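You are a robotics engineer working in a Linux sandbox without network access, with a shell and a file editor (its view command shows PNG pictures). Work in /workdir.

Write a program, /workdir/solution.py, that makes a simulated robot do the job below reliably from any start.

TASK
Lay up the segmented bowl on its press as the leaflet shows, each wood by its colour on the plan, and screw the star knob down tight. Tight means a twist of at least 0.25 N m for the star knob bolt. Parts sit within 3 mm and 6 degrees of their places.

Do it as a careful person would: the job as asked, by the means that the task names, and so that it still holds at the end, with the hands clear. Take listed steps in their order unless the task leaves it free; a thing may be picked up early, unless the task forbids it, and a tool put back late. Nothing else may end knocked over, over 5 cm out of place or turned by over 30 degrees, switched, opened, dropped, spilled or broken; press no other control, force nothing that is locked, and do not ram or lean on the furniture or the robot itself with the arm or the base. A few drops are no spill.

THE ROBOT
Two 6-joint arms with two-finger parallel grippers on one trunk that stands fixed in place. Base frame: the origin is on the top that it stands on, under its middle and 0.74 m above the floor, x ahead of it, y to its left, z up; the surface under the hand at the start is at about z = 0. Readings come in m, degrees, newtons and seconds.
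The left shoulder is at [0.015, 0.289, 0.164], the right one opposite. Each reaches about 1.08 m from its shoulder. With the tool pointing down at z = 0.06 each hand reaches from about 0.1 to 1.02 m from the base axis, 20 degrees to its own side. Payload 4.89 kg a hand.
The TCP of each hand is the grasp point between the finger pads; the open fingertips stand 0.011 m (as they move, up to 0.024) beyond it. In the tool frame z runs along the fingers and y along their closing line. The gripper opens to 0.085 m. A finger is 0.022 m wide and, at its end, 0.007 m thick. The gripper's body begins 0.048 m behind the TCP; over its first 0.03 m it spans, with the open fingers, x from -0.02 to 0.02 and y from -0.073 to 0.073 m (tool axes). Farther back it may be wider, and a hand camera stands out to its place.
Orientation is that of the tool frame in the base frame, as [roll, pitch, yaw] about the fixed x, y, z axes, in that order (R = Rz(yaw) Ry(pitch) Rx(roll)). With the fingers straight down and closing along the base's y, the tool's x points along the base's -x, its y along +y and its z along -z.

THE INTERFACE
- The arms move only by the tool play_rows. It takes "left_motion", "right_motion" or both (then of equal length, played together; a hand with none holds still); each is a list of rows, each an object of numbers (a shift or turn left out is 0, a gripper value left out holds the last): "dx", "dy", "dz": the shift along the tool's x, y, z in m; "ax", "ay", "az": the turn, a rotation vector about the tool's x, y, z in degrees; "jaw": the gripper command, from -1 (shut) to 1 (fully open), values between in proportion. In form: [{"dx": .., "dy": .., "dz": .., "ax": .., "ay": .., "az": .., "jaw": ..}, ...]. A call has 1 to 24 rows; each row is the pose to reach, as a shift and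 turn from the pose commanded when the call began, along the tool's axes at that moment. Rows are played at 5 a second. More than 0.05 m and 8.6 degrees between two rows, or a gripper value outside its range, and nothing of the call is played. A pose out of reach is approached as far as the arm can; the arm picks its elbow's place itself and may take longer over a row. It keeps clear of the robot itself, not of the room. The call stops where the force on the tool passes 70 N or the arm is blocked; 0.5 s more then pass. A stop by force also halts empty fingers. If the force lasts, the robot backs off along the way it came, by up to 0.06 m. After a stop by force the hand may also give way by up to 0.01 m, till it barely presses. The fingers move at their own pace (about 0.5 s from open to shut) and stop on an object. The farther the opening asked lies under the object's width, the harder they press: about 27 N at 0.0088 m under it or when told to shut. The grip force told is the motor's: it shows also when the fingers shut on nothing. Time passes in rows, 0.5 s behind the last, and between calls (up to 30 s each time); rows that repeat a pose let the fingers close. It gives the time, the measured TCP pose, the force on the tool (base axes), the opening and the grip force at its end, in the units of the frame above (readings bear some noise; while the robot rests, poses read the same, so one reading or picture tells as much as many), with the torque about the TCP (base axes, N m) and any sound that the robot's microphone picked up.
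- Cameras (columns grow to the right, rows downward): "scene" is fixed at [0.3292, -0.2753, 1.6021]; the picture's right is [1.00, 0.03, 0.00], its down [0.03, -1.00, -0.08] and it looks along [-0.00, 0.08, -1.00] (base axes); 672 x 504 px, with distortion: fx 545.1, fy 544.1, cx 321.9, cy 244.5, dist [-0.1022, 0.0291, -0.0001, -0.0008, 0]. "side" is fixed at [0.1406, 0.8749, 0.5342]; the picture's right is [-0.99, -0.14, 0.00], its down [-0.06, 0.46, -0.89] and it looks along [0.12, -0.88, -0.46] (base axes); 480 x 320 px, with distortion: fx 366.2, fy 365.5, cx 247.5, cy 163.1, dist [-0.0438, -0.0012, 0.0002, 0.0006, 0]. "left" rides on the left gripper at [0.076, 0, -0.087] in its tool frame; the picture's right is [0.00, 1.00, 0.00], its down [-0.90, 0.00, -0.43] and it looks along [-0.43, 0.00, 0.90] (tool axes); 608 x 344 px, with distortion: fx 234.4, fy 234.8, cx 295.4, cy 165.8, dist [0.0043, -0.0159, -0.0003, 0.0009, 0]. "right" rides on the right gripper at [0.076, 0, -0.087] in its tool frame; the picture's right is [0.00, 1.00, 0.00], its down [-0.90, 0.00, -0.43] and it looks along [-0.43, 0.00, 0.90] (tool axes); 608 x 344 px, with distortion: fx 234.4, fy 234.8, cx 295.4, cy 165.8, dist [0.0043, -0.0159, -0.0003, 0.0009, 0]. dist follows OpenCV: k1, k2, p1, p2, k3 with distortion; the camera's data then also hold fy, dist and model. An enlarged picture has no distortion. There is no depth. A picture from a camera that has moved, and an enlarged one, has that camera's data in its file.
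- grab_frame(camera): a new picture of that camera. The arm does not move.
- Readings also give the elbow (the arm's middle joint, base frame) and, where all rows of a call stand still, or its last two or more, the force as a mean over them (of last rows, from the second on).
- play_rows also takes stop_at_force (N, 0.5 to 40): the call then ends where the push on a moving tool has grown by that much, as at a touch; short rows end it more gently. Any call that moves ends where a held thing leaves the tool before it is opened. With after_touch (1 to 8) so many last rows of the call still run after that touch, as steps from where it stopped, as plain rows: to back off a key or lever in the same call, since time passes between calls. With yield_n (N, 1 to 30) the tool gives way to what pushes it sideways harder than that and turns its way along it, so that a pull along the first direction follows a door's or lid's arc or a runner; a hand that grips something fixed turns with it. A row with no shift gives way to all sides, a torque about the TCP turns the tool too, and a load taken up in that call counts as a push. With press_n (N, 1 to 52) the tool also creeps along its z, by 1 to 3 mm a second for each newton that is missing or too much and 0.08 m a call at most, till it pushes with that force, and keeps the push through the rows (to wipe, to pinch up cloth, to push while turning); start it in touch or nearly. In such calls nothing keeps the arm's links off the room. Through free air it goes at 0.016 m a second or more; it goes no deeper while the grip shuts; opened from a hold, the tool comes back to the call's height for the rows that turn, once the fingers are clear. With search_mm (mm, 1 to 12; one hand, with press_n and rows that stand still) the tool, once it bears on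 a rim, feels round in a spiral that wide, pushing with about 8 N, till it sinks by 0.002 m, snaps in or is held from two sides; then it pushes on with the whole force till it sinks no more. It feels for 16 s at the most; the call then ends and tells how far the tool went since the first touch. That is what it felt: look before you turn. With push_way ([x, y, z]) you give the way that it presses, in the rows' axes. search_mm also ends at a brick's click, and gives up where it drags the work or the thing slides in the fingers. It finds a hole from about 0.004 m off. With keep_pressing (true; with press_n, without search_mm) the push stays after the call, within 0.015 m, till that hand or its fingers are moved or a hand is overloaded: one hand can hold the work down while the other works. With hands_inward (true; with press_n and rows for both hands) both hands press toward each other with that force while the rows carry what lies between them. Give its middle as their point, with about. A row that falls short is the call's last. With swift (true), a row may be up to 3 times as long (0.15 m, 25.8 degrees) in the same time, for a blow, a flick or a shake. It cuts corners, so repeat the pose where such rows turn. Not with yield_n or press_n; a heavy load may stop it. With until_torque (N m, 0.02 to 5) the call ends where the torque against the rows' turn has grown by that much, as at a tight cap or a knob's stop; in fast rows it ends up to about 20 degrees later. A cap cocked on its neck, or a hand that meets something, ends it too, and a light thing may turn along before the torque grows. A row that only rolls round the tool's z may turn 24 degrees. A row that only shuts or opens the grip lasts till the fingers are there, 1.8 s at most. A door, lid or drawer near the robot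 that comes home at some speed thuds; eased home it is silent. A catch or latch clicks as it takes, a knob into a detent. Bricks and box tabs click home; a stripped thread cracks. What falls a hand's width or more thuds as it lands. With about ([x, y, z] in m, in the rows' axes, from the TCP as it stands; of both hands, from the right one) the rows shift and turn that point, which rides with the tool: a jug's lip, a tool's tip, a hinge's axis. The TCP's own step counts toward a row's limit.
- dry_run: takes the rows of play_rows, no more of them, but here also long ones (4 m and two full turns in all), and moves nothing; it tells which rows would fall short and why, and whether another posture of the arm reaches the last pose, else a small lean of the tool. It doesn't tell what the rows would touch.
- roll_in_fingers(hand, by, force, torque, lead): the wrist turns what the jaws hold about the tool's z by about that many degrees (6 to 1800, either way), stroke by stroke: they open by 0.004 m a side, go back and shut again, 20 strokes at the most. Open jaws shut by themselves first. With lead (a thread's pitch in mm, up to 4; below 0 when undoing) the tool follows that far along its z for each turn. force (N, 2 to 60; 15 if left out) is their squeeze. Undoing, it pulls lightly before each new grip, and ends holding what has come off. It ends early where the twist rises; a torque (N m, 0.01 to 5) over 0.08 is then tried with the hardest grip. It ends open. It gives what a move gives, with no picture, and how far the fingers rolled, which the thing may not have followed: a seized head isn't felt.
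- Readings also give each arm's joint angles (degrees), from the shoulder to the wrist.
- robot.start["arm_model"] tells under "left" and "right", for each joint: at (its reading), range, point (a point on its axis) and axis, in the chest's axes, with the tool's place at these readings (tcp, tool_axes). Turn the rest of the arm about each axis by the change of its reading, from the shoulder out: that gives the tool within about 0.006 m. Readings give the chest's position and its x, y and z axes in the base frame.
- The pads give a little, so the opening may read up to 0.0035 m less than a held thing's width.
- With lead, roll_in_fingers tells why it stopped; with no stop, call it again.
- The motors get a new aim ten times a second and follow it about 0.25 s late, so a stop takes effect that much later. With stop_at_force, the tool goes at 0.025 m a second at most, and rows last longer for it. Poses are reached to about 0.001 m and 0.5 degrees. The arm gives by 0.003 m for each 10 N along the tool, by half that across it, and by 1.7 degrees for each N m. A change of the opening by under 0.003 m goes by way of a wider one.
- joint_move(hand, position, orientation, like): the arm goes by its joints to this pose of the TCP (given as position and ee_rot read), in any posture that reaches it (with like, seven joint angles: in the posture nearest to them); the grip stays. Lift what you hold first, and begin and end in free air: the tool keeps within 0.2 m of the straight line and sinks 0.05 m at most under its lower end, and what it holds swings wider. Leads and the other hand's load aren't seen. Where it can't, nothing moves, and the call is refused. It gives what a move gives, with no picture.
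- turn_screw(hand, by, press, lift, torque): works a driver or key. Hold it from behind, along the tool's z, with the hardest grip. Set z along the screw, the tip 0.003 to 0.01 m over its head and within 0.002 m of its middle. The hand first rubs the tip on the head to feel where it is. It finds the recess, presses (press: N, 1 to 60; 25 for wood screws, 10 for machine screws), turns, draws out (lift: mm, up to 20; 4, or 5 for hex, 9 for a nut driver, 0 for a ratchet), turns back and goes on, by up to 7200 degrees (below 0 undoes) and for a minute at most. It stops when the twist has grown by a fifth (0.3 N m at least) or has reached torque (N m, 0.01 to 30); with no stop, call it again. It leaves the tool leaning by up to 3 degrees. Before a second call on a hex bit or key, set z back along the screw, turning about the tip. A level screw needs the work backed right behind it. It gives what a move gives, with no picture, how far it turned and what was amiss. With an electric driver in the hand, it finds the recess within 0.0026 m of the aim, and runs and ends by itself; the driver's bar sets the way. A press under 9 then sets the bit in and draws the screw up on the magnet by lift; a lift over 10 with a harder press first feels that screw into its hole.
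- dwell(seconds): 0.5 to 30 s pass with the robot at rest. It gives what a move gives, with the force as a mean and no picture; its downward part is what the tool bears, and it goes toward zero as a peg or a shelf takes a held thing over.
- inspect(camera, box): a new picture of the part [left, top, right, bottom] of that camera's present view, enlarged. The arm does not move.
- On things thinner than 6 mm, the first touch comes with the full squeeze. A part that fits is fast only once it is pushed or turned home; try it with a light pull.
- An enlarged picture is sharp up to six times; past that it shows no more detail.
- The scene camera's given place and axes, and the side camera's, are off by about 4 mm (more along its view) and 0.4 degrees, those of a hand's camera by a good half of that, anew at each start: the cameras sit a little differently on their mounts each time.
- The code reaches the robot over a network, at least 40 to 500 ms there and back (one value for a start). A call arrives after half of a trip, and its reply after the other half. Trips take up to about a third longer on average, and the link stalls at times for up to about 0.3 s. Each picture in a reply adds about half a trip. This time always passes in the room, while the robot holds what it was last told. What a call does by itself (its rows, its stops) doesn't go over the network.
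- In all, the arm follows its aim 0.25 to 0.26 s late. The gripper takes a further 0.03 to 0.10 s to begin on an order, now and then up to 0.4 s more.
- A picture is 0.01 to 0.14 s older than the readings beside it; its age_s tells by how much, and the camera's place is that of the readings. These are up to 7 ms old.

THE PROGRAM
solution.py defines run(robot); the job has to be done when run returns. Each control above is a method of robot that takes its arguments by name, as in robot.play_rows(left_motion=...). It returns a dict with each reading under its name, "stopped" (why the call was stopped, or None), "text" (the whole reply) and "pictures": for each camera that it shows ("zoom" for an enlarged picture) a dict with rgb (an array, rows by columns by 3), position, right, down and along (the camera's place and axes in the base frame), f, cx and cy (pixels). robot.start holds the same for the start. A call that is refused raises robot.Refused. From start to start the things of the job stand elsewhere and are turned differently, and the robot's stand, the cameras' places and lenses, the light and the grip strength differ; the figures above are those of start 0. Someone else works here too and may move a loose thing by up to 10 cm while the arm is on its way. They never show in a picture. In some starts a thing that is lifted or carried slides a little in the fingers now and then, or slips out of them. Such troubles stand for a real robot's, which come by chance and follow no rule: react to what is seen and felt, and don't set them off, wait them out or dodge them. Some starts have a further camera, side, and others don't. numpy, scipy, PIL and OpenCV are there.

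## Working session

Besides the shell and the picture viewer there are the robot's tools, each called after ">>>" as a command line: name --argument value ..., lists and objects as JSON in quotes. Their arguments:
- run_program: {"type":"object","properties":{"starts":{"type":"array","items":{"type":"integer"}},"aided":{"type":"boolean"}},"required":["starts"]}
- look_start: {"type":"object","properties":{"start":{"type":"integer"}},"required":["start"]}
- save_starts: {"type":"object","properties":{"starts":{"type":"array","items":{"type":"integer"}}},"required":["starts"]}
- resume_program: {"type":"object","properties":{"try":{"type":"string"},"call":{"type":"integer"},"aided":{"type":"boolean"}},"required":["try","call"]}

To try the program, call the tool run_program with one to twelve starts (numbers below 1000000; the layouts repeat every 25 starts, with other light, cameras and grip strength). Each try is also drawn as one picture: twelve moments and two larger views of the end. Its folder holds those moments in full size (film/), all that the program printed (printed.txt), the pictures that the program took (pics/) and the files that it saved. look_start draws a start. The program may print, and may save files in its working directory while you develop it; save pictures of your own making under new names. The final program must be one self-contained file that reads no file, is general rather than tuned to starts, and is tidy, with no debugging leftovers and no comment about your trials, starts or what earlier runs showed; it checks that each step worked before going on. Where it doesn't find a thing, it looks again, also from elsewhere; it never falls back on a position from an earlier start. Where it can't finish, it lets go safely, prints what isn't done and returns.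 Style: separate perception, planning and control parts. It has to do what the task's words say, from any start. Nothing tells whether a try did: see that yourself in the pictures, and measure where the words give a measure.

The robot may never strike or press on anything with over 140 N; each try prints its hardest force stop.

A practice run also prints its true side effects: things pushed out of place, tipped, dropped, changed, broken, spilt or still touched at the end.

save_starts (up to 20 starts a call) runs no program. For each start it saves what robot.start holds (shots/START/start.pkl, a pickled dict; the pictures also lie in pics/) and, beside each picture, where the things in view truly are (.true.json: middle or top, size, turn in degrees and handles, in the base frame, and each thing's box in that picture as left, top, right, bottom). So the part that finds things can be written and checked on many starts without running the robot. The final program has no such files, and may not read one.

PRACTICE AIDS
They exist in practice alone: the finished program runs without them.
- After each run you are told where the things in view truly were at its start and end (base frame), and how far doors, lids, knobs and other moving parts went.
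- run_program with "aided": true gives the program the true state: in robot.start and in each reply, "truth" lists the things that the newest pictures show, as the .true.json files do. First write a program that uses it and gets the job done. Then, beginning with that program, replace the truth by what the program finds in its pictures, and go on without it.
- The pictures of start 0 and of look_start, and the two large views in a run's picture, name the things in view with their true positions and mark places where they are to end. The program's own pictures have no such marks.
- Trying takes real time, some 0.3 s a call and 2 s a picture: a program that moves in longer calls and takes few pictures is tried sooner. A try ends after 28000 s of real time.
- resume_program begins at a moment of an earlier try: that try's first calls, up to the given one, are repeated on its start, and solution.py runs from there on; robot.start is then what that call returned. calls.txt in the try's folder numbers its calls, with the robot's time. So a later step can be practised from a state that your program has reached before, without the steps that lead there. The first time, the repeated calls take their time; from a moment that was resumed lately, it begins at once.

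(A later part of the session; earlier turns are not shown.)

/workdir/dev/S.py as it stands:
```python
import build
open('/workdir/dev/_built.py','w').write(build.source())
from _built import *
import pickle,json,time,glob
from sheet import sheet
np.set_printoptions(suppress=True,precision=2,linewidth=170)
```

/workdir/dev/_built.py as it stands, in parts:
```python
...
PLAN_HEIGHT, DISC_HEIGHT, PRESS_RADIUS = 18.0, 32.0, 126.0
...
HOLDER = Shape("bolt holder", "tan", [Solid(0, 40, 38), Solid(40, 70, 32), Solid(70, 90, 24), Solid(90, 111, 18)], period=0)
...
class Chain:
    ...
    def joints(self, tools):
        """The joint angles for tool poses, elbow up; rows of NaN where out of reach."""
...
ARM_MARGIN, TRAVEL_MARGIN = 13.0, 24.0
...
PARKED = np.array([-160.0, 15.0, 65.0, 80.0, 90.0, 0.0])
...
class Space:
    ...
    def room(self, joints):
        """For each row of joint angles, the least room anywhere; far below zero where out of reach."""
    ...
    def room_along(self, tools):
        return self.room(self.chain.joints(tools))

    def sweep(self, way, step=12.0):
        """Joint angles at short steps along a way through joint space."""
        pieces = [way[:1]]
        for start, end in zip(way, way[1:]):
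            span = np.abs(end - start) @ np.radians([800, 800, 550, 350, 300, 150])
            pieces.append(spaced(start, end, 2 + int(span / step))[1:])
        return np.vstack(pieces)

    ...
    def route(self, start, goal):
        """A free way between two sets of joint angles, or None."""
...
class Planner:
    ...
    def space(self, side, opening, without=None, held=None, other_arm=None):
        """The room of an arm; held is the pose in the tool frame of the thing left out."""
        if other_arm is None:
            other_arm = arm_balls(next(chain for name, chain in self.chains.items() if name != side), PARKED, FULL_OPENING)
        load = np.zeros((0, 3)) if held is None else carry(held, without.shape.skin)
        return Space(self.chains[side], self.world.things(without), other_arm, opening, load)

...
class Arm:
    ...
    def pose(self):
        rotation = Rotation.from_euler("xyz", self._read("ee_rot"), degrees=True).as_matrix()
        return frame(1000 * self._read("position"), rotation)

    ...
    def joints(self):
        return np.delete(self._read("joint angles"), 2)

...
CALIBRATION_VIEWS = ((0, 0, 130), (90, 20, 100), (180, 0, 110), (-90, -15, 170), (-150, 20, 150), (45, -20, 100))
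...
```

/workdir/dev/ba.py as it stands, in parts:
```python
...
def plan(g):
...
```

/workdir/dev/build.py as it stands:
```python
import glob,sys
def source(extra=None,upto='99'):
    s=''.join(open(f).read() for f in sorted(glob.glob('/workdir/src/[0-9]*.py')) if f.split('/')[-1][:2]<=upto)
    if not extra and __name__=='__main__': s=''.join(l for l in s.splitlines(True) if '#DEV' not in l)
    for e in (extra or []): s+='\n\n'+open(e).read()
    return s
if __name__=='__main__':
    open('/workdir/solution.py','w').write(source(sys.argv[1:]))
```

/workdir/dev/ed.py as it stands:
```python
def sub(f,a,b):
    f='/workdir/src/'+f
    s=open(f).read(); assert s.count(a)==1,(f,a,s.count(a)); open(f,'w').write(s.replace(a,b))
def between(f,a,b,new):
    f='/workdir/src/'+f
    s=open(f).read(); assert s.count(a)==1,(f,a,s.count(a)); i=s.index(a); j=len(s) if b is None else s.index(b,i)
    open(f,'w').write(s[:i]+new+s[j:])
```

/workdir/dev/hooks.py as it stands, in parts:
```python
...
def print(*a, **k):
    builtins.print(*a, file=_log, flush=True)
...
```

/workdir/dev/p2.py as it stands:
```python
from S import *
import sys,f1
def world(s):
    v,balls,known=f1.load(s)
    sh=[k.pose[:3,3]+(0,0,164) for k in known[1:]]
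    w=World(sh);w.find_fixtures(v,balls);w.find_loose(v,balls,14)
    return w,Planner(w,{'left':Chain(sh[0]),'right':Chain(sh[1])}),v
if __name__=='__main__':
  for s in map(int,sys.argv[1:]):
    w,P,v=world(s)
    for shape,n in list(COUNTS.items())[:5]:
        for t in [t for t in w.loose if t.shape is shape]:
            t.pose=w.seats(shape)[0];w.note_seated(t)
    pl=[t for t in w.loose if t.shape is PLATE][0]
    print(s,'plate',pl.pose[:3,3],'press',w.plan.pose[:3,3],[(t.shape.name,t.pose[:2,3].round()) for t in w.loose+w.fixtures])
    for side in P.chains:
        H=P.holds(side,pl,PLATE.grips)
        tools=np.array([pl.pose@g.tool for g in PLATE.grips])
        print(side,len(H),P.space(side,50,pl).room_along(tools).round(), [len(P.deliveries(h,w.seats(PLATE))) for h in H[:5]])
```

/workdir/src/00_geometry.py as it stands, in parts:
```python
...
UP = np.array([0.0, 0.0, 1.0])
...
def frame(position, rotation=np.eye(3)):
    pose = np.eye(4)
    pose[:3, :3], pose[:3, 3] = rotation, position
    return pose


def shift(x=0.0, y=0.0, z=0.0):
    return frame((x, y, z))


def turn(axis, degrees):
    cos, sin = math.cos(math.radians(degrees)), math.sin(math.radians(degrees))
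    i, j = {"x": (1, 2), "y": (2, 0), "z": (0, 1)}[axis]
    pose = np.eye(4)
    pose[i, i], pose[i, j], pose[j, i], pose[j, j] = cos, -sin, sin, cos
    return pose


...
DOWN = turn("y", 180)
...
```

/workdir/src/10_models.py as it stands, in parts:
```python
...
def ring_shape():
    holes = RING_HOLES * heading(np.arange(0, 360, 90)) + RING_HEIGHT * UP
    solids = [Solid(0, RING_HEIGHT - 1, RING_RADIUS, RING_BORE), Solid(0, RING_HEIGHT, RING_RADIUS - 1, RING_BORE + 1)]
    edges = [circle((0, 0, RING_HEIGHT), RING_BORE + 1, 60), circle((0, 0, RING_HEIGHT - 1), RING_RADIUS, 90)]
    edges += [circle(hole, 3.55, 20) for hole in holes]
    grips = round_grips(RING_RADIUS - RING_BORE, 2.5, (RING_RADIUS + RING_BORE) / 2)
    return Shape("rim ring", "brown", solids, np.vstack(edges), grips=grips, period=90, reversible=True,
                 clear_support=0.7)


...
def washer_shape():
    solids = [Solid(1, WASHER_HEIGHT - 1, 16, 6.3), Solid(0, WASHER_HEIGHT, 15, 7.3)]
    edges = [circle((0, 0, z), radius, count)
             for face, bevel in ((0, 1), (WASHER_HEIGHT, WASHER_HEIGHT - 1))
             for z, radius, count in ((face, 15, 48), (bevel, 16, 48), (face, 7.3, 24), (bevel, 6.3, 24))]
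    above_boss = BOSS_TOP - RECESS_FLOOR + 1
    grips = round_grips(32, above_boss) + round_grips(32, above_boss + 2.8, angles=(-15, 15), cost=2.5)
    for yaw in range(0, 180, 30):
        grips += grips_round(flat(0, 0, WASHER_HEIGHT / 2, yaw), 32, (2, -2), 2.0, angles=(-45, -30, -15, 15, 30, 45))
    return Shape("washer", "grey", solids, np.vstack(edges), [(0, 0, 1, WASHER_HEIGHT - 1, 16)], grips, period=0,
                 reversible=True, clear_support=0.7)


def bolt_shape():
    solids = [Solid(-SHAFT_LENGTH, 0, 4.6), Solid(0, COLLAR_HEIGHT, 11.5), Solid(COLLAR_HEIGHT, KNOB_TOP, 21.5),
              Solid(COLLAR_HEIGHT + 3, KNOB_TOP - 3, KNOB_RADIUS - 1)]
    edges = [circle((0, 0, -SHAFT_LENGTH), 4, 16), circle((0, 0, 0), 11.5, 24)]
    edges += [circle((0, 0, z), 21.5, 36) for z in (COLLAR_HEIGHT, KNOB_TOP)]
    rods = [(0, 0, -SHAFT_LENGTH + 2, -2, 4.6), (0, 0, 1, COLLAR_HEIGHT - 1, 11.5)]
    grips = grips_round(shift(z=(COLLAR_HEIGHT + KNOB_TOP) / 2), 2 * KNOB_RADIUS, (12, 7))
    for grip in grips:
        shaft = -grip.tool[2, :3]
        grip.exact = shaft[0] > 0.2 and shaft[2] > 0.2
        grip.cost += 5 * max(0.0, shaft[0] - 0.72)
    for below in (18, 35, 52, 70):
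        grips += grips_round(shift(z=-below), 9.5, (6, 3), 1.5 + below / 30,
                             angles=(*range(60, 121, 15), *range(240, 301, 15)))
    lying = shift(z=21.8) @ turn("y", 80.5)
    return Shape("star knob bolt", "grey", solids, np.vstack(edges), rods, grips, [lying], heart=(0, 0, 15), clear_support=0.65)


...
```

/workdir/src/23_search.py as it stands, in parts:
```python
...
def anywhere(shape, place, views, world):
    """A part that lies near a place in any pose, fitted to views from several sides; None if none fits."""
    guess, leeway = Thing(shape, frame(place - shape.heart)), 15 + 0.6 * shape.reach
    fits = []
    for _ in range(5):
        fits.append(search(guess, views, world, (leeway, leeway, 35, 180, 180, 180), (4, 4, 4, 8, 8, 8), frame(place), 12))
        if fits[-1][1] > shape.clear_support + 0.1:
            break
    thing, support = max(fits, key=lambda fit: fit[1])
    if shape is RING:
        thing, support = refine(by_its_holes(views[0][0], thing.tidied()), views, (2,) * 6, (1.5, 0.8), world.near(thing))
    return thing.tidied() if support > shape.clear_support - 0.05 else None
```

```bash
cd /workdir/dev; cut -c1-200 ../runs/018_start1/log.txt | grep -v "^   \[" | head -120
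```

```text
[-0.4  -0.03  4.74]
[-0.37 -0.09  4.85]
   survey 256 missing ['short cream segment', 'long red segment', 'long cream segment'] low []
   fit1 call268 short cream segment sup 0.64 ANYWHERE REJECTED moved [ -3.65   0.31  11.33 151.54  41.89  12.93] at [417.02 -35.49  60.33]
   hunt short cream segment [420.67 -35.8   49.  ] 3 None
   fit2 call268 long red segment sup 0.50 ANYWHERE REJECTED moved [-16.51  70.01  -3.04  97.48 -37.33 -12.92] at [404.16  34.21  45.96]
   hunt long red segment [420.67 -35.8   49.  ] 3 None
   fit3 call268 long cream segment sup 0.95 ANYWHERE moved [   5.75   -3.91   -9.54   11.72  -31.86 -145.33] at [426.42 -39.72  39.46]
   hunt long cream segment [420.67 -35.8   49.  ] 3 (array([423.65, -35.91,  49.4 ]), 25.33545386715086)
   fit4 call281 short cream segment sup 0.93 ANYWHERE moved [ 11.84   5.01 -16.11  -1.3    0.46  26.9 ] at [280.65 -33.66  17.89]
   hunt short cream segment [268.81 -38.68  34.  ] 3 (array([280.69, -33.3 ,  33.38]), 1.3625834276339412)
   fit5 call281 long red segment sup 0.51 ANYWHERE REJECTED moved [ 25.89  36.81 -13.94  -3.16 -63.96 -61.33] at [294.71  -1.86  20.06]
   hunt long red segment [268.81 -38.68  34.  ] 3 None
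   fit6 call288 long red segment sup 0.91 ANYWHERE moved [  1.76   1.52 -16.42   0.35  -0.64 -20.38] at [392.01  42.51  17.58]
   hunt long red segment [390.25  40.98  34.  ] 3 (array([391.82,  42.44,  33.08]), 0.7241643069592513)
-- transfer_next after call 288 t=766.5 real=468 cpu=131
== long cream segment left False [426.42 -39.72  39.46] 6.0 5.8 10 69.3
   fit7 call295 long cream segment sup 1.00  moved [-0.3   0.12  0.2   0.75  0.45  0.25] at [426.67 -39.59  39.7 ]
   fit8 call297 long cream segment sup 1.00  moved [-0.12  0.03  0.03 -0.45 -0.51 -0.05] at [426.78 -39.54  39.75]
   fit9 call304 long cream segment sup 1.00  moved [-0.4   0.26 -0.23 -1.55  0.49 -0.75] at [543.22  28.42  45.6 ]
-- transfer_next after call 307 t=833.1 real=498 cpu=136
== short cream segment left True [280.65 -33.66  17.89] 6.0 3.6 1 28
   fit10 call309 short cream segment sup 1.00  moved [-0.24 -0.01  0.91  0.6  -0.33  0.1 ] at [280.45 -33.76  18.8 ]
   fit11 call312 short cream segment sup 1.00  moved [ 0.4  -0.12  0.14  0.4  -0.21 -0.04] at [280.86 -33.68  18.94]
   fit12 call318 short cream segment sup 0.96  moved [-0.7  -0.04 -0.09 -0.02 -0.15 -0.02] at [323.96 -51.36  77.01]
   fit13 call322 short cream segment sup 1.00  moved [ 0.03 -0.16 -0.04 -0.23 -0.12 -0.07] at [322.23 -49.69  43.28]
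lowered [-0.37 -0.12  0.48 -0.45 -0.17  0.23]
   fit14 call330 short cream segment sup 1.00  moved [ 0.21 -0.07  0.29  0.18  0.17 -0.02] at [322.09 -50.12  33.17]
SEATED [-0.16 -0.19  0.77 -0.27  0.01  0.21]
-- transfer_next after call 330 t=865.7 real=520 cpu=137
== long red segment right False [392.01  42.51  17.58] 6.0 5.5 1 69.3
   fit15 call339 long red segment sup 0.99  moved [-0.14 -0.52  0.34 -0.75  0.57 -0.27] at [391.7   42.06  17.92]
   fit16 call342 long red segment sup 1.00  moved [-0.05  0.01  0.36  0.01  0.25  0.11] at [391.66  42.09  18.28]
   fit17 call349 long red segment sup 0.99  moved [ 0.02  0.23  0.23  0.34 -0.54 -0.4 ] at [238.5  243.82  43.42]
-- transfer_next after call 352 t=926.6 real=550 cpu=143
== short cream segment right True [311.56 140.24   0.  ] 6.0 3.6 0 28
   fit18 call354 short cream segment sup 0.99  moved [ 0.83  0.86  0.6  -0.01 -0.15  0.07] at [311.15 141.36   0.6 ]
   fit19 call358 short cream segment sup 0.99  moved [ 0.03 -0.24 -0.04  0.04  0.05  0.01] at [311.37 141.28   0.56]
   fit20 call364 short cream segment sup 0.95  moved [ 0.45 -0.   -0.19  0.    0.14  0.22] at [379.29   8.48  74.71]
   fit21 call368 short cream segment sup 0.98  moved [ 0.05 -0.08  0.05 -0.14 -0.14 -0.06] at [380.29   7.9   44.56]
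lowered [ 0.54  0.1  -0.04  0.06 -0.1  -0.22]
   fit22 call374 short cream segment sup 0.97  moved [-0.12 -0.07  0.01 -0.03 -0.04  0.12] at [380.24   8.16  32.37]
SEATED [ 0.42  0.03 -0.03  0.04 -0.14 -0.1 ]
-- transfer_next after call 374 t=956.5 real=571 cpu=144
== short cream segment left True [529.69 369.22   0.  ] 6.0 3.8 0 28
   fit23 call381 short cream segment sup 0.97  moved [-1.95 -1.8   0.93 -0.14  0.06  0.78] at [530.98 371.54   0.93]
   fit24 call385 short cream segment sup 0.98  moved [-0.17  0.05  0.03  0.04 -0.04 -0.03] at [531.15 371.55   0.96]
   fit25 call391 short cream segment sup 0.98  moved [-0.07 -0.16  0.54 -0.3  -0.23 -0.06] at [ 380.77 -105.84   80.54]
   fit26 call395 short cream segment sup 0.98  moved [-0.05 -0.04 -0.05 -0.03 -0.01  0.03] at [ 379.28 -107.82   43.69]
lowered [-0.34  0.05  0.69  0.08 -0.04 -0.22]
   fit27 call403 short cream segment sup 0.97  moved [ 0.17 -0.08  0.14 -0.11  0.08 -0.02] at [ 380.17 -107.84   33.23]
SEATED [-0.17 -0.03  0.84 -0.04  0.03 -0.23]
-- transfer_next after call 403 t=1016.9 real=604 cpu=145
== short cream segment right False [203.98 388.96   0.  ] 6.0 5.2 15 28
   fit28 call413 short cream segment sup 0.99  moved [ 2.54 -1.21  0.31  0.05 -0.1   0.12] at [204.24 391.76   0.31]
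   fit29 call417 short cream segment sup 1.00  moved [-0.15  0.05  0.26 -0.06 -0.03 -0.06] at [204.24 391.6    0.57]
   fit30 call422 short cream segment sup 0.98  moved [ 0.47 -0.06 -0.48 -0.43 -0.17  0.23] at [241.97 449.95  44.12]
-- transfer_next after call 425 t=1081.1 real=639 cpu=151
== short cream segment right True [240.11 452.11   0.33] 6.0 5.5 0 28
   fit31 call427 short cream segment sup 0.98  moved [-0.16  0.16  0.2   0.01 -0.34  0.09] at [239.96 451.94   0.53]
   fit32 call429 short cream segment sup 0.99  moved [-0.23 -0.37 -0.01  0.02 -0.07 -0.  ] at [240.33 451.71   0.53]
   fit33 call437 short cream segment sup 0.96  moved [ 0.21 -0.1  -0.16 -0.11  0.14  0.18] at [439.5  -49.94  77.54]
   fit34 call441 short cream segment sup 0.98  moved [-0.02 -0.04  0.   -0.05  0.07 -0.04] at [439.31 -51.6   44.95]
lowered [ 0.02  0.19  0.05 -0.26  0.01  0.05]
   fit35 call448 short cream segment sup 1.00  moved [ 0.    0.02  0.37  0.09 -0.07  0.09] at [438.12 -49.8   32.82]
SEATED [ 0.02  0.22  0.42 -0.17 -0.07  0.15]
-- transfer_next after call 448 t=1114.2 real=665 cpu=152
== short brown segment right True [365.84 252.76   0.  ] 6.0 3.8 0 28
   fit36 call450 short brown segment sup 0.99  moved [-1.07  0.8   0.33 -0.02  0.02 -1.16] at [366.36 253.99   0.33]
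   fit37 call454 short brown segment sup 0.99  moved [-0.27  0.09  0.09 -0.01  0.02 -0.  ] at [366.39 254.27   0.43]
   fit38 call460 short brown segment sup 0.93  moved [ 0.4  -0.01  0.34  0.03 -0.12  0.04] at [419.87  -9.95  76.74]
   fit39 call464 short brown segment sup 0.93  moved [ 0.12 -0.02 -0.08  0.01 -0.12  0.02] at [421.92  -9.7   43.95]
lowered [ 0.32  0.08 -0.14 -0.06 -0.34  0.07]
   fit40 call472 short brown segment sup 0.98  moved [-0.38 -0.25  0.39  0.03  0.03  0.02] at [420.7   -8.88  32.64]
SEATED [-0.06 -0.17  0.24 -0.03 -0.31  0.09]
-- transfer_next after call 472 t=1147.6 real=691 cpu=154
== short brown segment right True [294.78 386.99   0.  ] 6.0 4.3 0 28
   fit41 call474 short brown segment sup 0.97  moved [-1.5  -2.66  0.41 -0.08  0.04 -1.04] at [295.17 390.02   0.41]
   fit42 call478 short brown segment sup 0.97  moved [-0.11  0.18 -0.08 -0.02  0.02  0.01] at [295.34 389.89   0.32]
   fit43 call485 short brown segment sup 0.95  moved [ 0.23 -0.01  0.37  0.09 -0.46  0.13] at [417.53 -91.92  78.47]
   fit44 call489 short brown segment sup 0.92  moved [-0.19  0.02 -0.22  0.06  0.18  0.05] at [421.54 -90.86  44.35]
lowered [-0.51  0.29 -0.55  0.25  0.02  0.09]
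   fit45 call493 short brown segment sup 0.96  moved [ 0.33  0.    0.58 -0.01  0.05 -0.13] at [421.31 -90.9   32.43]
SEATED [-0.18  0.29  0.03  0.25  0.07 -0.03]
-- free_hand after call 493 t=1179.7 real=715 cpu=156
not done: 2 x short brown segment not on the press
not done: 4 x long red segment not on the press
not done: 4 x long cream segment not on the press
not done: 1 x rim ring not on the press
not done: 1 x pressure plate not on the press
not done: 1 x washer not on the press
not done: 1 x star knob bolt not on the press
not done: the star knob is not tight
END real 723 cpu 156
```

```bash
cd /workdir/dev; cat > e.py <<'E'
from ed import *
sub('23_search.py','if support > shape.clear_support - 0.05 else None','if support > shape.clear_support else None')
sub('10_models.py','''                 reversible=True, clear_support=0.7)


def bolt''','''                 reversible=True)


def bolt''')
sub('10_models.py','clear_support=0.65','clear_support=0.7')
E
python e.py; python build.py hooks.py; cat > lg.sh <<'E'
#!/bin/bash
# digest of a run
for d in /workdir/runs/$1*; do echo "#### $(basename $d)"; grep -E "trouble|END|done|knob gap|twists|hunt|SEARCHED|REJECTED|survey|Error|left out|^== .* False|stopped|fell short" $d/log.txt | grep -v "FORCE\|until_torque" | cut -c1-${2:-190}; done
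E
chmod +x lg.sh
```

```text
(no output)
```

>>> run_program --starts '[15,2,4,9]'

```text
start 15: the program ran to its end; ended at 708 s after 239 calls; force stops 0; side effects: none; picture: runs/019_start15/film.png
truly, at the start (base frame, m): short cream segment middle [0.209, -0.074, 0.016], turned 114.0 degrees; short brown segment middle [0.268, 0.203, 0.016], turned -84.0 degrees; short cream segment middle [0.162, 0.3, 0.016], turned 44.0 degrees; short brown segment middle [0.327, 0.157, 0.016], turned -77.0 degrees; short cream segment middle [0.067, 0.093, 0.016], turned -160.0 degrees; short brown segment middle [0.379, 0.045, 0.016], turned -112.0 degrees; short cream segment middle [0.28, 0.06, 0.016], turned -69.0 degrees; short brown segment middle [0.312, 0.37, 0.016], turned -70.0 degrees; long red segment middle [0.525, -0.059, 0.016], turned -62.0 degrees; long cream segment middle [0.512, 0.16, 0.011], turned -75.0 degrees; long red segment middle [0.43, 0.274, 0.016], turned 78.0 degrees; long cream segment middle [0.37, 0.245, 0.011], turned -102.0 degrees; long red segment middle [0.579, 0.09, 0.016], turned 103.0 degrees; long cream segment middle [0.441, 0.136, 0.011], turned -91.0 degrees; long red segment middle [0.471, 0.041, 0.016], turned -76.0 degrees; long cream segment middle [0.448, 0.385, 0.011], turned -105.0 degrees
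truly, at the end (base frame, m): short cream segment middle [0.209, -0.074, 0.016], turned 114.0 degrees; short brown segment middle [0.268, 0.203, 0.016], turned -84.0 degrees; short cream segment middle [0.162, 0.3, 0.016], turned 44.0 degrees; short brown segment middle [0.327, 0.157, 0.016], turned -77.0 degrees; short cream segment middle [0.067, 0.093, 0.016], turned -160.0 degrees; short brown segment middle [0.379, 0.045, 0.016], turned -112.0 degrees; short cream segment middle [0.28, 0.06, 0.016], turned -69.0 degrees; short brown segment middle [0.312, 0.37, 0.016], turned -70.0 degrees; long red segment middle [0.525, -0.059, 0.016], turned -62.0 degrees; long cream segment middle [0.512, 0.16, 0.011], turned -75.0 degrees; long red segment middle [0.43, 0.274, 0.016], turned 78.0 degrees; long cream segment middle [0.37, 0.245, 0.011], turned -102.0 degrees; long red segment middle [0.579, 0.09, 0.016], turned 103.0 degrees; long cream segment middle [0.441, 0.136, 0.011], turned -91.0 degrees; long red segment middle [0.471, 0.041, 0.016], turned -76.0 degrees; long cream segment middle [0.448, 0.385, 0.011], turned -105.0 degrees

start 2: the program ran to its end; ended at 1395 s after 775 calls; force stops 0; side effects: none; picture: runs/019_start2/film.png
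truly, at the start (base frame, m): short cream segment middle [0.087, 0.162, 0.016], turned 22.0 degrees; short brown segment middle [0.252, 0.201, 0.016], turned 55.0 degrees; short cream segment middle [0.117, 0.292, 0.016], turned -84.0 degrees; short brown segment middle [0.362, 0.24, 0.016], turned -92.0 degrees; short cream segment middle [0.16, 0.197, 0.016], turned -95.0 degrees; short brown segment middle [0.315, 0.17, 0.016], turned -88.0 degrees; short cream segment middle [0.231, 0.071, 0.016], turned -129.0 degrees; long red segment middle [0.42, 0.149, 0.016], turned -93.0 degrees; long cream segment middle [0.531, 0.211, 0.011], turned 151.0 degrees; long red segment middle [0.432, 0.338, 0.016], turned -110.0 degrees; long cream segment middle [0.373, 0.336, 0.011], turned -93.0 degrees; long red segment middle [0.575, 0.128, 0.016], turned -84.0 degrees; long cream segment middle [0.44, 0.24, 0.011], turned -85.0 degrees; long red segment middle [0.52, 0.115, 0.016], turned -82.0 degrees; long cream segment middle [0.556, 0.331, 0.011], turned -141.0 degrees; brown rim ring middle [0.559, -0.259, 0.006], turned 172.0 degrees
truly, at the end (base frame, m): short cream segment middle [0.322, -0.05, 0.047], turned 91.0 degrees; short brown segment middle [0.339, -0.009, 0.047], turned 45.0 degrees; short cream segment middle [0.38, -0.108, 0.048], turned -180.0 degrees; short brown segment middle [0.421, -0.009, 0.047], turned -45.0 degrees; short cream segment middle [0.38, 0.008, 0.047], turned 1.0 degrees; short brown segment middle [0.421, -0.091, 0.048], turned -136.0 degrees; short cream segment middle [0.438, -0.05, 0.048], turned -90.0 degrees; long red segment middle [0.445, -0.076, 0.069], turned -112.0 degrees; long cream segment middle [0.316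, -0.077, 0.065], turned 113.0 degrees; long red segment middle [0.316, -0.023, 0.069], turned 68.0 degrees; long cream segment middle [0.407, -0.114, 0.065], turned -157.0 degrees; long red segment middle [0.354, -0.115, 0.069], turned 158.0 degrees; long cream segment middle [0.445, -0.023, 0.065], turned -67.0 degrees; long red segment middle [0.407, 0.015, 0.069], turned -23.0 degrees; long cream segment middle [0.353, 0.015, 0.065], turned 23.0 degrees; brown rim ring middle [0.381, -0.05, 0.082], turned -180.0 degrees

start 4: the program ran to its end; ended at 1388 s after 768 calls; force stops 0; side effects: none; picture: runs/019_start4/film.png
truly, at the start (base frame, m): short cream segment middle [0.122, 0.042, 0.016], turned 74.0 degrees; short brown segment middle [0.313, 0.25, 0.016], turned -93.0 degrees; short cream segment middle [0.089, 0.273, 0.016], turned 108.0 degrees; short brown segment middle [0.248, 0.225, 0.016], turned -86.0 degrees; short cream segment middle [0.165, 0.216, 0.016], turned -145.0 degrees; short brown segment middle [0.311, 0.131, 0.016], turned -133.0 degrees; short cream segment middle [0.234, 0.081, 0.016], turned -67.0 degrees; short brown segment middle [0.28, 0.363, 0.016], turned -121.0 degrees; long red segment middle [0.401, 0.147, 0.016], turned -81.0 degrees; long cream segment middle [0.533, 0.249, 0.011], turned -55.0 degrees; long red segment middle [0.434, 0.335, 0.016], turned -98.0 degrees; long cream segment middle [0.359, 0.355, 0.011], turned -100.0 degrees; long red segment middle [0.511, 0.065, 0.016], turned -157.0 degrees; long cream segment middle [0.457, 0.246, 0.011], turned -92.0 degrees; long red segment middle [0.494, 0.154, 0.016], turned -103.0 degrees; long cream segment middle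 [0.531, 0.379, 0.011], turned -114.0 degrees
truly, at the end (base frame, m): short cream segment middle [0.322, -0.05, 0.047], turned 90.0 degrees; short brown segment middle [0.338, -0.091, 0.047], turned 134.0 degrees; short cream segment middle [0.38, 0.008, 0.047], turned 0.0 degrees; short brown segment middle [0.421, -0.009, 0.048], turned -47.0 degrees; short cream segment middle [0.38, -0.108, 0.047], turned 179.0 degrees; short brown segment middle [0.421, -0.091, 0.048], turned -135.0 degrees; short cream segment middle [0.438, -0.05, 0.048], turned -91.0 degrees; short brown segment middle [0.339, -0.009, 0.047], turned 44.0 degrees; long red segment middle [0.444, -0.077, 0.069], turned -112.0 degrees; long cream segment middle [0.445, -0.024, 0.065], turned -68.0 degrees; long red segment middle [0.315, -0.023, 0.069], turned 67.0 degrees; long cream segment middle [0.354, 0.015, 0.065], turned 23.0 degrees; long red segment middle [0.352, -0.114, 0.069], turned 156.0 degrees; long cream segment middle [0.407, -0.116, 0.065], turned -158.0 degrees; long red segment middle [0.407, 0.015, 0.069], turned -22.0 degrees; long cream segment middle [0.315, -0.076, 0.065], turned 112.0 degrees

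start 9: the program ran to its end; ended at 1474 s after 727 calls; force stops 0; side effects: none; picture: runs/019_start9/film.png
truly, at the start (base frame, m): short cream segment middle [0.177, 0.002, 0.016], turned -98.0 degrees; short brown segment middle [0.301, 0.246, 0.016], turned -67.0 degrees; short cream segment middle [0.175, 0.186, 0.016], turned -80.0 degrees; short brown segment middle [0.375, 0.227, 0.016], turned -91.0 degrees; short cream segment middle [0.224, 0.273, 0.016], turned -61.0 degrees; short brown segment middle [0.385, 0.123, 0.016], turned -85.0 degrees; short cream segment middle [0.28, 0.102, 0.016], turned -10.0 degrees; short brown segment middle [0.225, 0.438, 0.016], turned -63.0 degrees; long red segment middle [0.465, 0.134, 0.016], turned -60.0 degrees; long cream segment middle [0.475, 0.241, 0.011], turned -91.0 degrees; long red segment middle [0.365, 0.452, 0.016], turned 124.0 degrees; long cream segment middle [0.368, 0.338, 0.011], turned -75.0 degrees; long red segment middle [0.561, 0.199, 0.016], turned -39.0 degrees; long cream segment middle [0.426, 0.222, 0.011], turned -93.0 degrees; long red segment middle [0.548, 0.102, 0.016], turned -65.0 degrees; long cream segment middle [0.491, 0.343, 0.011], turned -150.0 degrees
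truly, at the end (base frame, m): short brown segment middle [0.421, -0.091, 0.047], turned -136.0 degrees; short brown segment middle [0.339, -0.009, 0.047], turned 45.0 degrees; short cream segment middle [0.322, -0.05, 0.047], turned 89.0 degrees; short brown segment middle [0.421, -0.009, 0.048], turned -44.0 degrees; short cream segment middle [0.38, 0.008, 0.048], turned 0.0 degrees; short brown segment middle [0.339, -0.091, 0.047], turned 135.0 degrees; long red segment middle [0.407, 0.015, 0.069], turned -23.0 degrees; long cream segment middle [0.352, 0.015, 0.065], turned 22.0 degrees; long red segment middle [0.353, -0.114, 0.069], turned 158.0 degrees; long cream segment middle [0.407, -0.115, 0.065], turned -157.0 degrees; long red segment middle [0.315, -0.023, 0.069], turned 68.0 degrees; long cream segment middle [0.445, -0.023, 0.065], turned -67.0 degrees; long red segment middle [0.445, -0.077, 0.069], turned -110.0 degrees; long cream segment middle [0.315, -0.076, 0.065], turned 113.0 degrees; brown rim ring middle [0.38, -0.049, 0.082], turned -90.0 degrees; round press plate middle [0.38, -0.05, 0.099], turned 158.0 degrees
```

```bash
cd /workdir/dev; ./lg.sh 019
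```

```text
#### 019_start15
   survey 14 missing [] low []
trouble: the left arm finds no free way
   survey 40 missing [] low []
trouble: the left arm finds no free way
   survey 66 missing [] low []
trouble: the left arm finds no free way
   survey 92 missing [] low []
trouble: the left arm finds no free way
   survey 118 missing [] low []
trouble: the left arm finds no free way
   survey 144 missing [] low []
trouble: the left arm finds no free way
   survey 170 missing [] low []
trouble: the left arm finds no free way
   survey 196 missing [] low []
trouble: the left arm finds no free way
   survey 222 missing [] low []
trouble: the left arm finds no free way
not done: 4 x short cream segment not on the press
not done: 4 x short brown segment not on the press
not done: 4 x long red segment not on the press
not done: 4 x long cream segment not on the press
not done: 1 x rim ring not on the press
not done: 1 x pressure plate not on the press
not done: 1 x washer not on the press
not done: 1 x star knob bolt not on the press
not done: the star knob is not tight
END real 567 cpu 203
#### 019_start2
   survey 15 missing [] low []
   survey 45 missing [] low []
   fit7 call72 short cream segment sup 0.00 SEARCHED(0.00) REJECTED moved [0. 0. 0. 0. 0. 0.] at [ 86.58 161.93   0.46]
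trouble: the short cream segment is not where it was
   survey 85 missing ['short cream segment'] low []
   fit8 call95 short cream segment sup 0.34 ANYWHERE REJECTED moved [-61.44  13.89  10.48 -21.1   91.26  80.99] at [ 25.11 175.79  24.48]
   hunt short cream segment [ 86.55 161.9   14.  ] 3 None
   hunt short cream segment [  3.8 186.9  14. ] 3 (array([  5.74, 186.68,  15.52]), 0.2970816239920258)
== short cream segment right False [114.83 291.82   0.  ] 6.0 4.4 15 28
== short brown segment right False [186.06 386.79   0.  ] 6.0 6.1 15 58.85
   [481 t=840.4] play_rows [14] {} -> heard: thud | stopped in row 7 (right hand): the held thing left the tool; the commanded pose is now the measured one
trouble: the right arm stopped on its way: stopped in row 7 (right hand): the held thing left the tool; the commanded pose is now the measured one
   survey 494 missing [] low []
   fit100 call555 pressure plate sup 0.80 SEARCHED(0.80) moved [-0.03  0.22 -0.29  0.14  0.63  0.03] at [378.88 -49.55 126.22]
   [611 t=1043.3] play_rows [5] {'press_n': 15, 'push_way': [0.9711342799096361, 0.012483876598310684, 0.23820655576509797], 'search_mm': 3} -> the right tool went since the first touch: [0.
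   [621 t=1065.8] play_rows [5] {'press_n': 15, 'push_way': [0.9723699203976766, 0.01343805521858743, 0.2330582686320275], 'search_mm': 3} -> the right tool went since the first touch: [0.00
trouble: the star knob bolt does not go onto its seat
   fit114 call626 star knob bolt sup 0.87 SEARCHED(0.66) moved [  0.01  -0.16 -15.06  -0.68  -9.76   0.75] at [ 526.9  -260.56   62.  ]
   survey 642 missing [] low []
   hunt star knob bolt [ 524.16 -278.93   14.  ] 3 (array([ 540.38, -237.34,   15.57]), 80.12018159682341)
   fit116 call655 star knob bolt sup 0.77 SEARCHED(0.49) moved [-2.7  -0.21  0.99 -0.05 -1.38 -0.04] at [ 520.78 -270.98   25.09]
knob gap 6.082708823211419
twists [0.52 0.45 0.41 0.37 0.53 0.58 0.63]
turned 1899.1000000000001 knob gap -1.8172911767885864
done: the bowl is laid up and the star knob is tight
END real 1673 cpu 156
#### 019_start4
   survey 15 missing [] low [('star knob bolt', 0.57)]
   survey 45 missing [] low [('star knob bolt', 0.57)]
== short brown segment right False [281.84 364.11   0.  ] 6.0 4.5 0 28
   [467 t=761.4] play_rows [11] {} -> stopped in row 2 (left hand): the held thing left the tool; the commanded pose is now the measured one
trouble: the left arm stopped on its way: stopped in row 2 (left hand): the held thing left the tool; the commanded pose is now the measured one
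   survey 481 missing [] low [('star knob bolt', 0.56)]
   hunt rim ring [ 672.26 -340.95   14.  ] 3 (array([ 624.19, -284.7 ,    5.23]), 0.126179759906145)
   [501 t=843.0] play_rows [13] {} -> heard: thud | stopped in row 11 (right hand): the held thing left the tool; the commanded pose is now the measured one
trouble: the right arm stopped on its way: stopped in row 11 (right hand): the held thing left the tool; the commanded pose is now the measured one
   survey 514 missing [] low [('star knob bolt', 0.56)]
   fit97 call551 pressure plate sup 0.77 SEARCHED(0.77) moved [ 0.19  0.21  0.29 -0.12  0.52  0.01] at [382.69 -49.   126.87]
   fit98 call553 pressure plate sup 0.79 SEARCHED(0.79) moved [ 0.06  0.01  0.03  0.06 -0.06  0.01] at [379.67 -51.54  92.56]
   [573 t=964.1] play_rows [9] {} -> stopped in row 1 (right hand): the held thing left the tool; the commanded pose is now the measured one
trouble: the right arm stopped on its way: stopped in row 1 (right hand): the held thing left the tool; the commanded pose is now the measured one
   survey 586 missing [] low [('star knob bolt', 0.56)]
   hunt washer [172.26 -50.44  14.  ] 3 (array([177.98, -46.96,   6.03]), 1.0246630912104324)
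knob gap 5.618652270759128
twists [0.46 0.37 0.5  0.34 0.3  0.23 0.42 0.61 0.7  0.72]
turned 1944.8000000000002 knob gap -2.4813477292408948
done: the bowl is laid up and the star knob is tight
END real 1502 cpu 135
#### 019_start9
   survey 15 missing [] low []
   survey 44 missing [] low []
   fit2 call49 short cream segment sup 0.00 SEARCHED(0.00) REJECTED moved [0. 0. 0. 0. 0. 0.] at [279.94 102.35   0.68]
trouble: the short cream segment is not where it was
   survey 62 missing [] low []
== star knob bolt right False [ 269.52 -147.67   21.8 ] 3.0 9.0 5 9.5
trouble: the right hand did not get to its place: stopped in row 1 (right hand): the force on the tool changed by as much as was asked; the commanded pose now lies on the row's line, as far 
   survey 531 missing [] low []
   hunt star knob bolt [ 265.62 -141.88   14.  ] 3 (array([ 301.01, -166.97,   15.09]), 79.89962574852255)
== star knob bolt right False [ 268.29 -146.89   21.93] 3.0 9.0 5 9.5
   fit101 call550 star knob bolt sup 0.66 SEARCHED(0.56) REJECTED moved [ 5.41 -0.88 -4.66  0.14 -4.33  0.22] at [ 271.85 -148.04   15.79]
trouble: the star knob bolt is not where it was
   survey 563 missing [] low []
   hunt star knob bolt [ 265.62 -141.88   14.  ] 3 (array([ 300.89, -167.25,   15.31]), 79.86710725308366)
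== star knob bolt left False [ 268.14 -147.21   22.17] 3.0 8.6 5 9.5
   fit103 call576 star knob bolt sup 0.58 SEARCHED(0.57) REJECTED moved [ 1.6  -2.08 -2.08  0.97  0.   -0.09] at [ 270.73 -146.36   20.23]
trouble: the star knob bolt is not where it was
   survey 590 missing [] low []
   hunt star knob bolt [ 265.62 -141.88   14.  ] 3 (array([ 300.81, -167.07,   15.02]), 79.81774784547885)
== star knob bolt left False [ 268.08 -147.01   21.91] 3.0 9.0 5 9.5
knob gap 5.690240900648234
twists [0.24 0.53 0.52 0.55 0.43 0.43 0.56 0.72]
turned 1898.7999999999997 knob gap -2.109759099351777
done: the bowl is laid up and the star knob is tight
END real 1383 cpu 203
```

```bash
cd /workdir/dev; head -12 ../runs/019_start15/log.txt | cut -c1-250; cat > q10.py <<'E'
from p2 import *
w,P,v=world(15)
print([(t.shape.name,t.pose[:2,3].round()) for t in w.loose if t.shape is HOLDER],w.plan.pose[:3,3])
middle=w.plan.pose[:3,3]+PLAN_HEIGHT*UP
for side in('right','left'):
    ch=P.chains[side];sp=P.space(side,85)
    tools=np.array([frame(middle)@turn("z",yaw)@turn("y",tilt)@DOWN@shift(z=-d) for yaw,tilt,d in CALIBRATION_VIEWS])
    print(side,sp.room_along(tools),sp.room(PARKED))
    tools=tools[sp.room_along(tools)>TRAVEL_MARGIN];J=ch.joints(tools);J=J[np.argsort(J[:,5])];q=PARKED
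    for j in [*J,PARKED]:
        t0=time.time();r=sp.route(q,j);print(j,None if r is None else len(r),round(time.time()-t0,1))
        if r is None:
            s=sp.sweep(np.array([q,j]),30);print(np.c_[s,sp.room(s)][::2])
        q=j
E
python q10.py
```

```text
   plan 1 [ 374.53 -149.15    0.      0.      0.      0.02] -22.5 cam [0. 0. 0. 0. 0. 0.] 1.0
   survey 14 missing [] low []
   plan 6 [ 380.06 -150.49    0.      0.      0.     -0.25] -22.5 cam [0. 0. 0. 0. 0. 0.] 0.32
   plan 6 [ 380.11 -150.04    0.34    0.      0.     -0.34] -22.5 cam [ 0.24  0.55  1.18 -0.16  0.23  0.09] 0.99
trouble: the left arm finds no free way
   plan 1 [ 374.53 -149.15    0.      0.      0.      0.02] -22.5 cam [0. 0. 0. 0. 0. 0.] 1.0
   survey 40 missing [] low []
   plan 6 [ 380.19 -149.99    0.      0.      0.     -0.33] -22.5 cam [0. 0. 0. 0. 0. 0.] 0.97
   plan 6 [ 380.12 -149.97    0.71    0.      0.     -0.43] -22.5 cam [ 0.43  0.31 -0.29  0.01 -0.09  0.06] 0.99
trouble: the left arm finds no free way
   plan 1 [ 374.53 -149.15    0.      0.      0.      0.02] -22.5 cam [0. 0. 0. 0. 0. 0.] 1.0
   survey 66 missing [] low []
[('bolt holder', array([ 251., -337.]))] [ 374.52 -149.09    0.  ]
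right [40. 40. 40. 40. 40. 40.] [40.]
[  21.92   -4.46  128.19  123.74   90.   -158.08] 4 0.1
[ 35.41   8.38 116.55 113.02 106.19 -52.89] 2 0.0
[ 12.43 -16.51 148.34 148.88  79.39 -30.98] 2 0.0
[ 21.92  -6.25 126.33 120.08  90.    21.92] 2 0.0
[ 34.39   2.04 111.7  105.13 102.33 125.32] 2 0.0
[ 17.7  -25.59 145.33 139.32  85.82 168.42] 2 0.0
[-160.   15.   65.   80.   90.    0.] 2 0.1
left [40. 40. 40. 40. 40. 40.] [-192.]
[  49.17   25.95   90.75  116.7    90.   -130.83] None 6.3
[[-160.     15.     65.     80.     90.      0.   -192.  ]
 [-156.78   15.17   65.4    80.56   90.     -2.01 -192.  ]
 [-153.56   15.34   65.79   81.13   90.     -4.03 -192.  ]
 [-150.35   15.51   66.19   81.69   90.     -6.04 -192.  ]
 [-147.13   15.67   66.58   82.26   90.     -8.05 -191.26]
 [-143.91   15.84   66.98   82.82   90.    -10.06 -185.68]
 [-140.69   16.01   67.38   83.39   90.    -12.08 -173.85]
 [-137.47   16.18   67.77   83.95   90.    -14.09 -155.28]
 [-134.26   16.35   68.17   84.52   90.    -16.1  -129.97]
 [-131.04   16.52   68.57   85.08   90.    -18.11  -98.3 ]
 [-127.82   16.68   68.96   85.65   90.    -20.13  -60.87]
 [-124.6    16.85   69.36   86.21   90.    -22.14  -18.36]
 [-121.38   17.02   69.75   86.78   90.    -24.15   25.41]
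 [-118.17   17.19   70.15   87.34   90.    -26.17   28.45]
 [-114.95   17.36   70.55   87.91   90.    -28.18   31.9 ]
 [-111.73   17.53   70.94   88.47   90.    -30.19   35.77]
 [-108.51   17.7    71.34   89.03   90.    -32.2    40.  ]
 [-105.29   17.86   71.73   89.6    90.    -34.22   40.  ]
 [-102.08   18.03   72.13   90.16   90.    -36.23   40.  ]
 [ -98.86   18.2    72.53   90.73   90.    -38.24   40.  ]
 [ -95.64   18.37   72.92   91.29   90.    -40.25   40.  ]
 [ -92.42   18.54   73.32   91.86   90.    -42.27   40.  ]
 [ -89.2    18.71   73.72   92.42   90.    -44.28   40.  ]
 [ -85.98   18.87   74.11   92.99   90.    -46.29   40.  ]
 [ -82.77   19.04   74.51   93.55   90.    -48.31   40.  ]
 [ -79.55   19.21   74.9    94.12   90.    -50.32   40.  ]
 [ -76.33   19.38   75.3    94.68   90.    -52.33   40.  ]
 [ -73.11   19.55   75.7    95.25   90.    -54.34   40.  ]
 [ -69.89   19.72   76.09   95.81   90.    -56.36   40.  ]
 [ -66.68   19.89   76.49   96.37   90.    -58.37   40.  ]
 [ -63.46   20.05   76.89   96.94   90.    -60.38   37.79]
 [ -60.24   20.22   77.28   97.5    90.    -62.39   10.34]
 [ -57.02   20.39   77.68   98.07   90.    -64.41  -16.27]
 [ -53.8    20.56   78.07   98.63   90.    -66.42  -41.76]
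 [ -50.59   20.73   78.47   99.2    90.    -68.43  -63.77]
 [ -47.37   20.9    78.87   99.76   90.    -70.45  -68.03]
 [ -44.15   21.07   79.26  100.33   90.    -72.46  -72.28]
 [ -40.93   21.23   79.66  100.89   90.    -74.47  -76.52]
 [ -37.71   21.4    80.05  101.46   90.    -76.48  -80.77]
 [ -34.5    21.57   80.45  102.02   90.    -78.5   -85.01]
 [ -31.28   21.74   80.85  102.59   90.    -80.51  -89.24]
 [ -28.06   21.91   81.24  103.15   90.    -82.52  -88.98]
 [ -24.84   22.08   81.64  103.72   90.    -84.53  -58.82]
 [ -21.62   22.24   82.04  104.28   90.    -86.55  -27.05]
 [ -18.41   22.41   82.43  104.84   90.    -88.56  -21.53]
 [ -15.19   22.58   82.83  105.41   90.    -90.57  -10.95]
 [ -11.97   22.75   83.22  105.97   90.    -92.59   24.22]
 [  -8.75   22.92   83.62  106.54   90.    -94.6    39.33]
 [  -5.53   23.09   84.02  107.1    90.    -96.61   27.32]
 [  -2.32   23.26   84.41  107.67   90.    -98.62    1.86]
 [   0.9    23.42   84.81  108.23   90.   -100.64   -9.  ]
 [   4.12   23.59   85.2   108.8    90.   -102.65  -12.23]
 [   7.34   23.76   85.6   109.36   90.   -104.66   -8.45]
 [  10.56   23.93   86.    109.93   90.   -106.67    2.34]
 [  13.77   24.1    86.39  110.49   90.   -108.69   15.16]
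 [  16.99   24.27   86.79  111.06   90.   -110.7    29.97]
 [  20.21   24.43   87.19  111.62   90.   -112.71   40.  ]
 [  23.43   24.6    87.58  112.19   90.   -114.73   40.  ]
 [  26.65   24.77   87.98  112.75   90.   -116.74   40.  ]
 [  29.86   24.94   88.37  113.31   90.   -118.75   40.  ]
 [  33.08   25.11   88.77  113.88   90.   -120.76   40.  ]
 [  36.3    25.28   89.17  114.44   90.   -122.78   40.  ]
 [  39.52   25.45   89.56  115.01   90.   -124.79   40.  ]
 [  42.74   25.61   89.96  115.57   90.   -126.8    40.  ]
 [  45.95   25.78   90.36  116.14   90.   -128.81   40.  ]
 [  49.17   25.95   90.75  116.7    90.   -130.83   40.  ]]
[ 61.07  26.99  86.41 113.01 110.   -88.86] 2 0.0
[ 41.91  13.06 104.22 127.43  78.89 -47.1 ] 2 0.0
[ 49.17  24.8   89.27 114.06  90.    49.17] 2 0.0
[ 59.25  32.43  83.99 111.3  109.36 105.12] 2 0.0
[ 41.09  18.59 111.16 143.21  75.06 132.86] 2 0.0
[-160.   15.   65.   80.   90.    0.] None 6.6
[[  41.09   18.59  111.16  143.21   75.06  132.86   40.  ]
 [  38.17   18.54  110.49  142.29   75.28  130.93   40.  ]
 [  35.26   18.49  109.83  141.38   75.49  129.01   40.  ]
 [  32.34   18.44  109.16  140.46   75.71  127.08   40.  ]
 [  29.43   18.39  108.49  139.55   75.93  125.16   40.  ]
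 [  26.51   18.33  107.82  138.63   76.14  123.23   40.  ]
 [  23.6    18.28  107.15  137.71   76.36  121.3    40.  ]
 [  20.69   18.23  106.48  136.8    76.58  119.38   40.  ]
 [  17.77   18.18  105.81  135.88   76.79  117.45   40.  ]
 [  14.86   18.13  105.14  134.97   77.01  115.53   40.  ]
 [  11.94   18.07  104.47  134.05   77.23  113.6    31.67]
 [   9.03   18.02  103.8   133.13   77.44  111.68   19.1 ]
 [   6.11   17.97  103.14  132.22   77.66  109.75    7.94]
 [   3.2    17.92  102.47  131.3    77.88  107.83   -1.75]
 [   0.29   17.87  101.8   130.39   78.09  105.9    -9.15]
 [  -2.63   17.81  101.13  129.47   78.31  103.98   -8.07]
 [  -5.54   17.76  100.46  128.55   78.53  102.05   14.64]
 [  -8.46   17.71   99.79  127.64   78.74  100.12   33.99]
 [ -11.37   17.66   99.12  126.72   78.96   98.2    28.03]
 [ -14.29   17.6    98.45  125.8    79.17   96.27   28.92]
 [ -17.2    17.55   97.78  124.89   79.39   94.35   31.48]
 [ -20.11   17.5    97.11  123.97   79.61   92.42   12.7 ]
 [ -23.03   17.45   96.44  123.06   79.82   90.5   -19.69]
 [ -25.94   17.4    95.78  122.14   80.04   88.57  -44.04]
 [ -28.86   17.34   95.11  121.22   80.26   86.65  -66.68]
 [ -31.77   17.29   94.44  120.31   80.47   84.72  -83.79]
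 [ -34.69   17.24   93.77  119.39   80.69   82.8  -106.22]
 [ -37.6    17.19   93.1   118.48   80.91   80.87 -102.  ]
 [ -40.51   17.14   92.43  117.56   81.12   78.94  -97.77]
 [ -43.43   17.08   91.76  116.64   81.34   77.02  -93.53]
 [ -46.34   17.03   91.09  115.73   81.56   75.09  -89.28]
 [ -49.26   16.98   90.42  114.81   81.77   73.17  -85.03]
 [ -52.17   16.93   89.75  113.9    81.99   71.24  -80.77]
 [ -55.09   16.88   89.09  112.98   82.21   69.32  -75.26]
 [ -58.     16.82   88.42  112.06   82.42   67.39  -58.25]
 [ -60.91   16.77   87.75  111.15   82.64   65.47  -36.14]
 [ -63.83   16.72   87.08  110.23   82.86   63.54  -19.47]
 [ -66.74   16.67   86.41  109.31   83.07   61.62    5.9 ]
 [ -69.66   16.61   85.74  108.4    83.29   59.69   33.61]
 [ -72.57   16.56   85.07  107.48   83.5    57.76   40.  ]
 [ -75.49   16.51   84.4   106.57   83.72   55.84   40.  ]
 [ -78.4    16.46   83.73  105.65   83.94   53.91   40.  ]
 [ -81.31   16.41   83.06  104.73   84.15   51.99   40.  ]
 [ -84.23   16.35   82.4   103.82   84.37   50.06   40.  ]
 [ -87.14   16.3    81.73  102.9    84.59   48.14   40.  ]
 [ -90.06   16.25   81.06  101.99   84.8    46.21   40.  ]
 [ -92.97   16.2    80.39  101.07   85.02   44.29   40.  ]
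 [ -95.89   16.15   79.72  100.15   85.24   42.36   40.  ]
 [ -98.8    16.09   79.05   99.24   85.45   40.43   40.  ]
 [-101.71   16.04   78.38   98.32   85.67   38.51   40.  ]
 [-104.63   15.99   77.71   97.41   85.89   36.58   40.  ]
 [-107.54   15.94   77.04   96.49   86.1    34.66   40.  ]
 [-110.46   15.89   76.37   95.57   86.32   32.73   38.65]
 [-113.37   15.83   75.7    94.66   86.54   30.81   34.87]
 [-116.29   15.78   75.04   93.74   86.75   28.88   31.41]
 [-119.2    15.73   74.37   92.83   86.97   26.96   28.3 ]
 [-122.11   15.68   73.7    91.91   87.19   25.03   17.55]
 [-125.03   15.63   73.03   90.99   87.4    23.11  -24.27]
 [-127.94   15.57   72.36   90.08   87.62   21.18  -62.4 ]
 [-130.86   15.52   71.69   89.16   87.83   19.25  -96.34]
 [-133.77   15.47   71.02   88.24   88.05   17.33 -125.6 ]
 [-136.69   15.42   70.35   87.33   88.27   15.4  -149.7 ]
 [-139.6    15.36   69.68   86.41   88.48   13.48 -168.32]
 [-142.51   15.31   69.01   85.5    88.7    11.55 -181.36]
 [-145.43   15.26   68.35   84.58   88.92    9.63 -189.04]
 [-148.34   15.21   67.68   83.66   89.13    7.7  -191.93]
 [-151.26   15.16   67.01   82.75   89.35    5.78 -192.  ]
 [-154.17   15.1    66.34   81.83   89.57    3.85 -192.  ]
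 [-157.09   15.05   65.67   80.92   89.78    1.93 -192.  ]
 [-160.     15.     65.     80.     90.      0.   -192.  ]]
```

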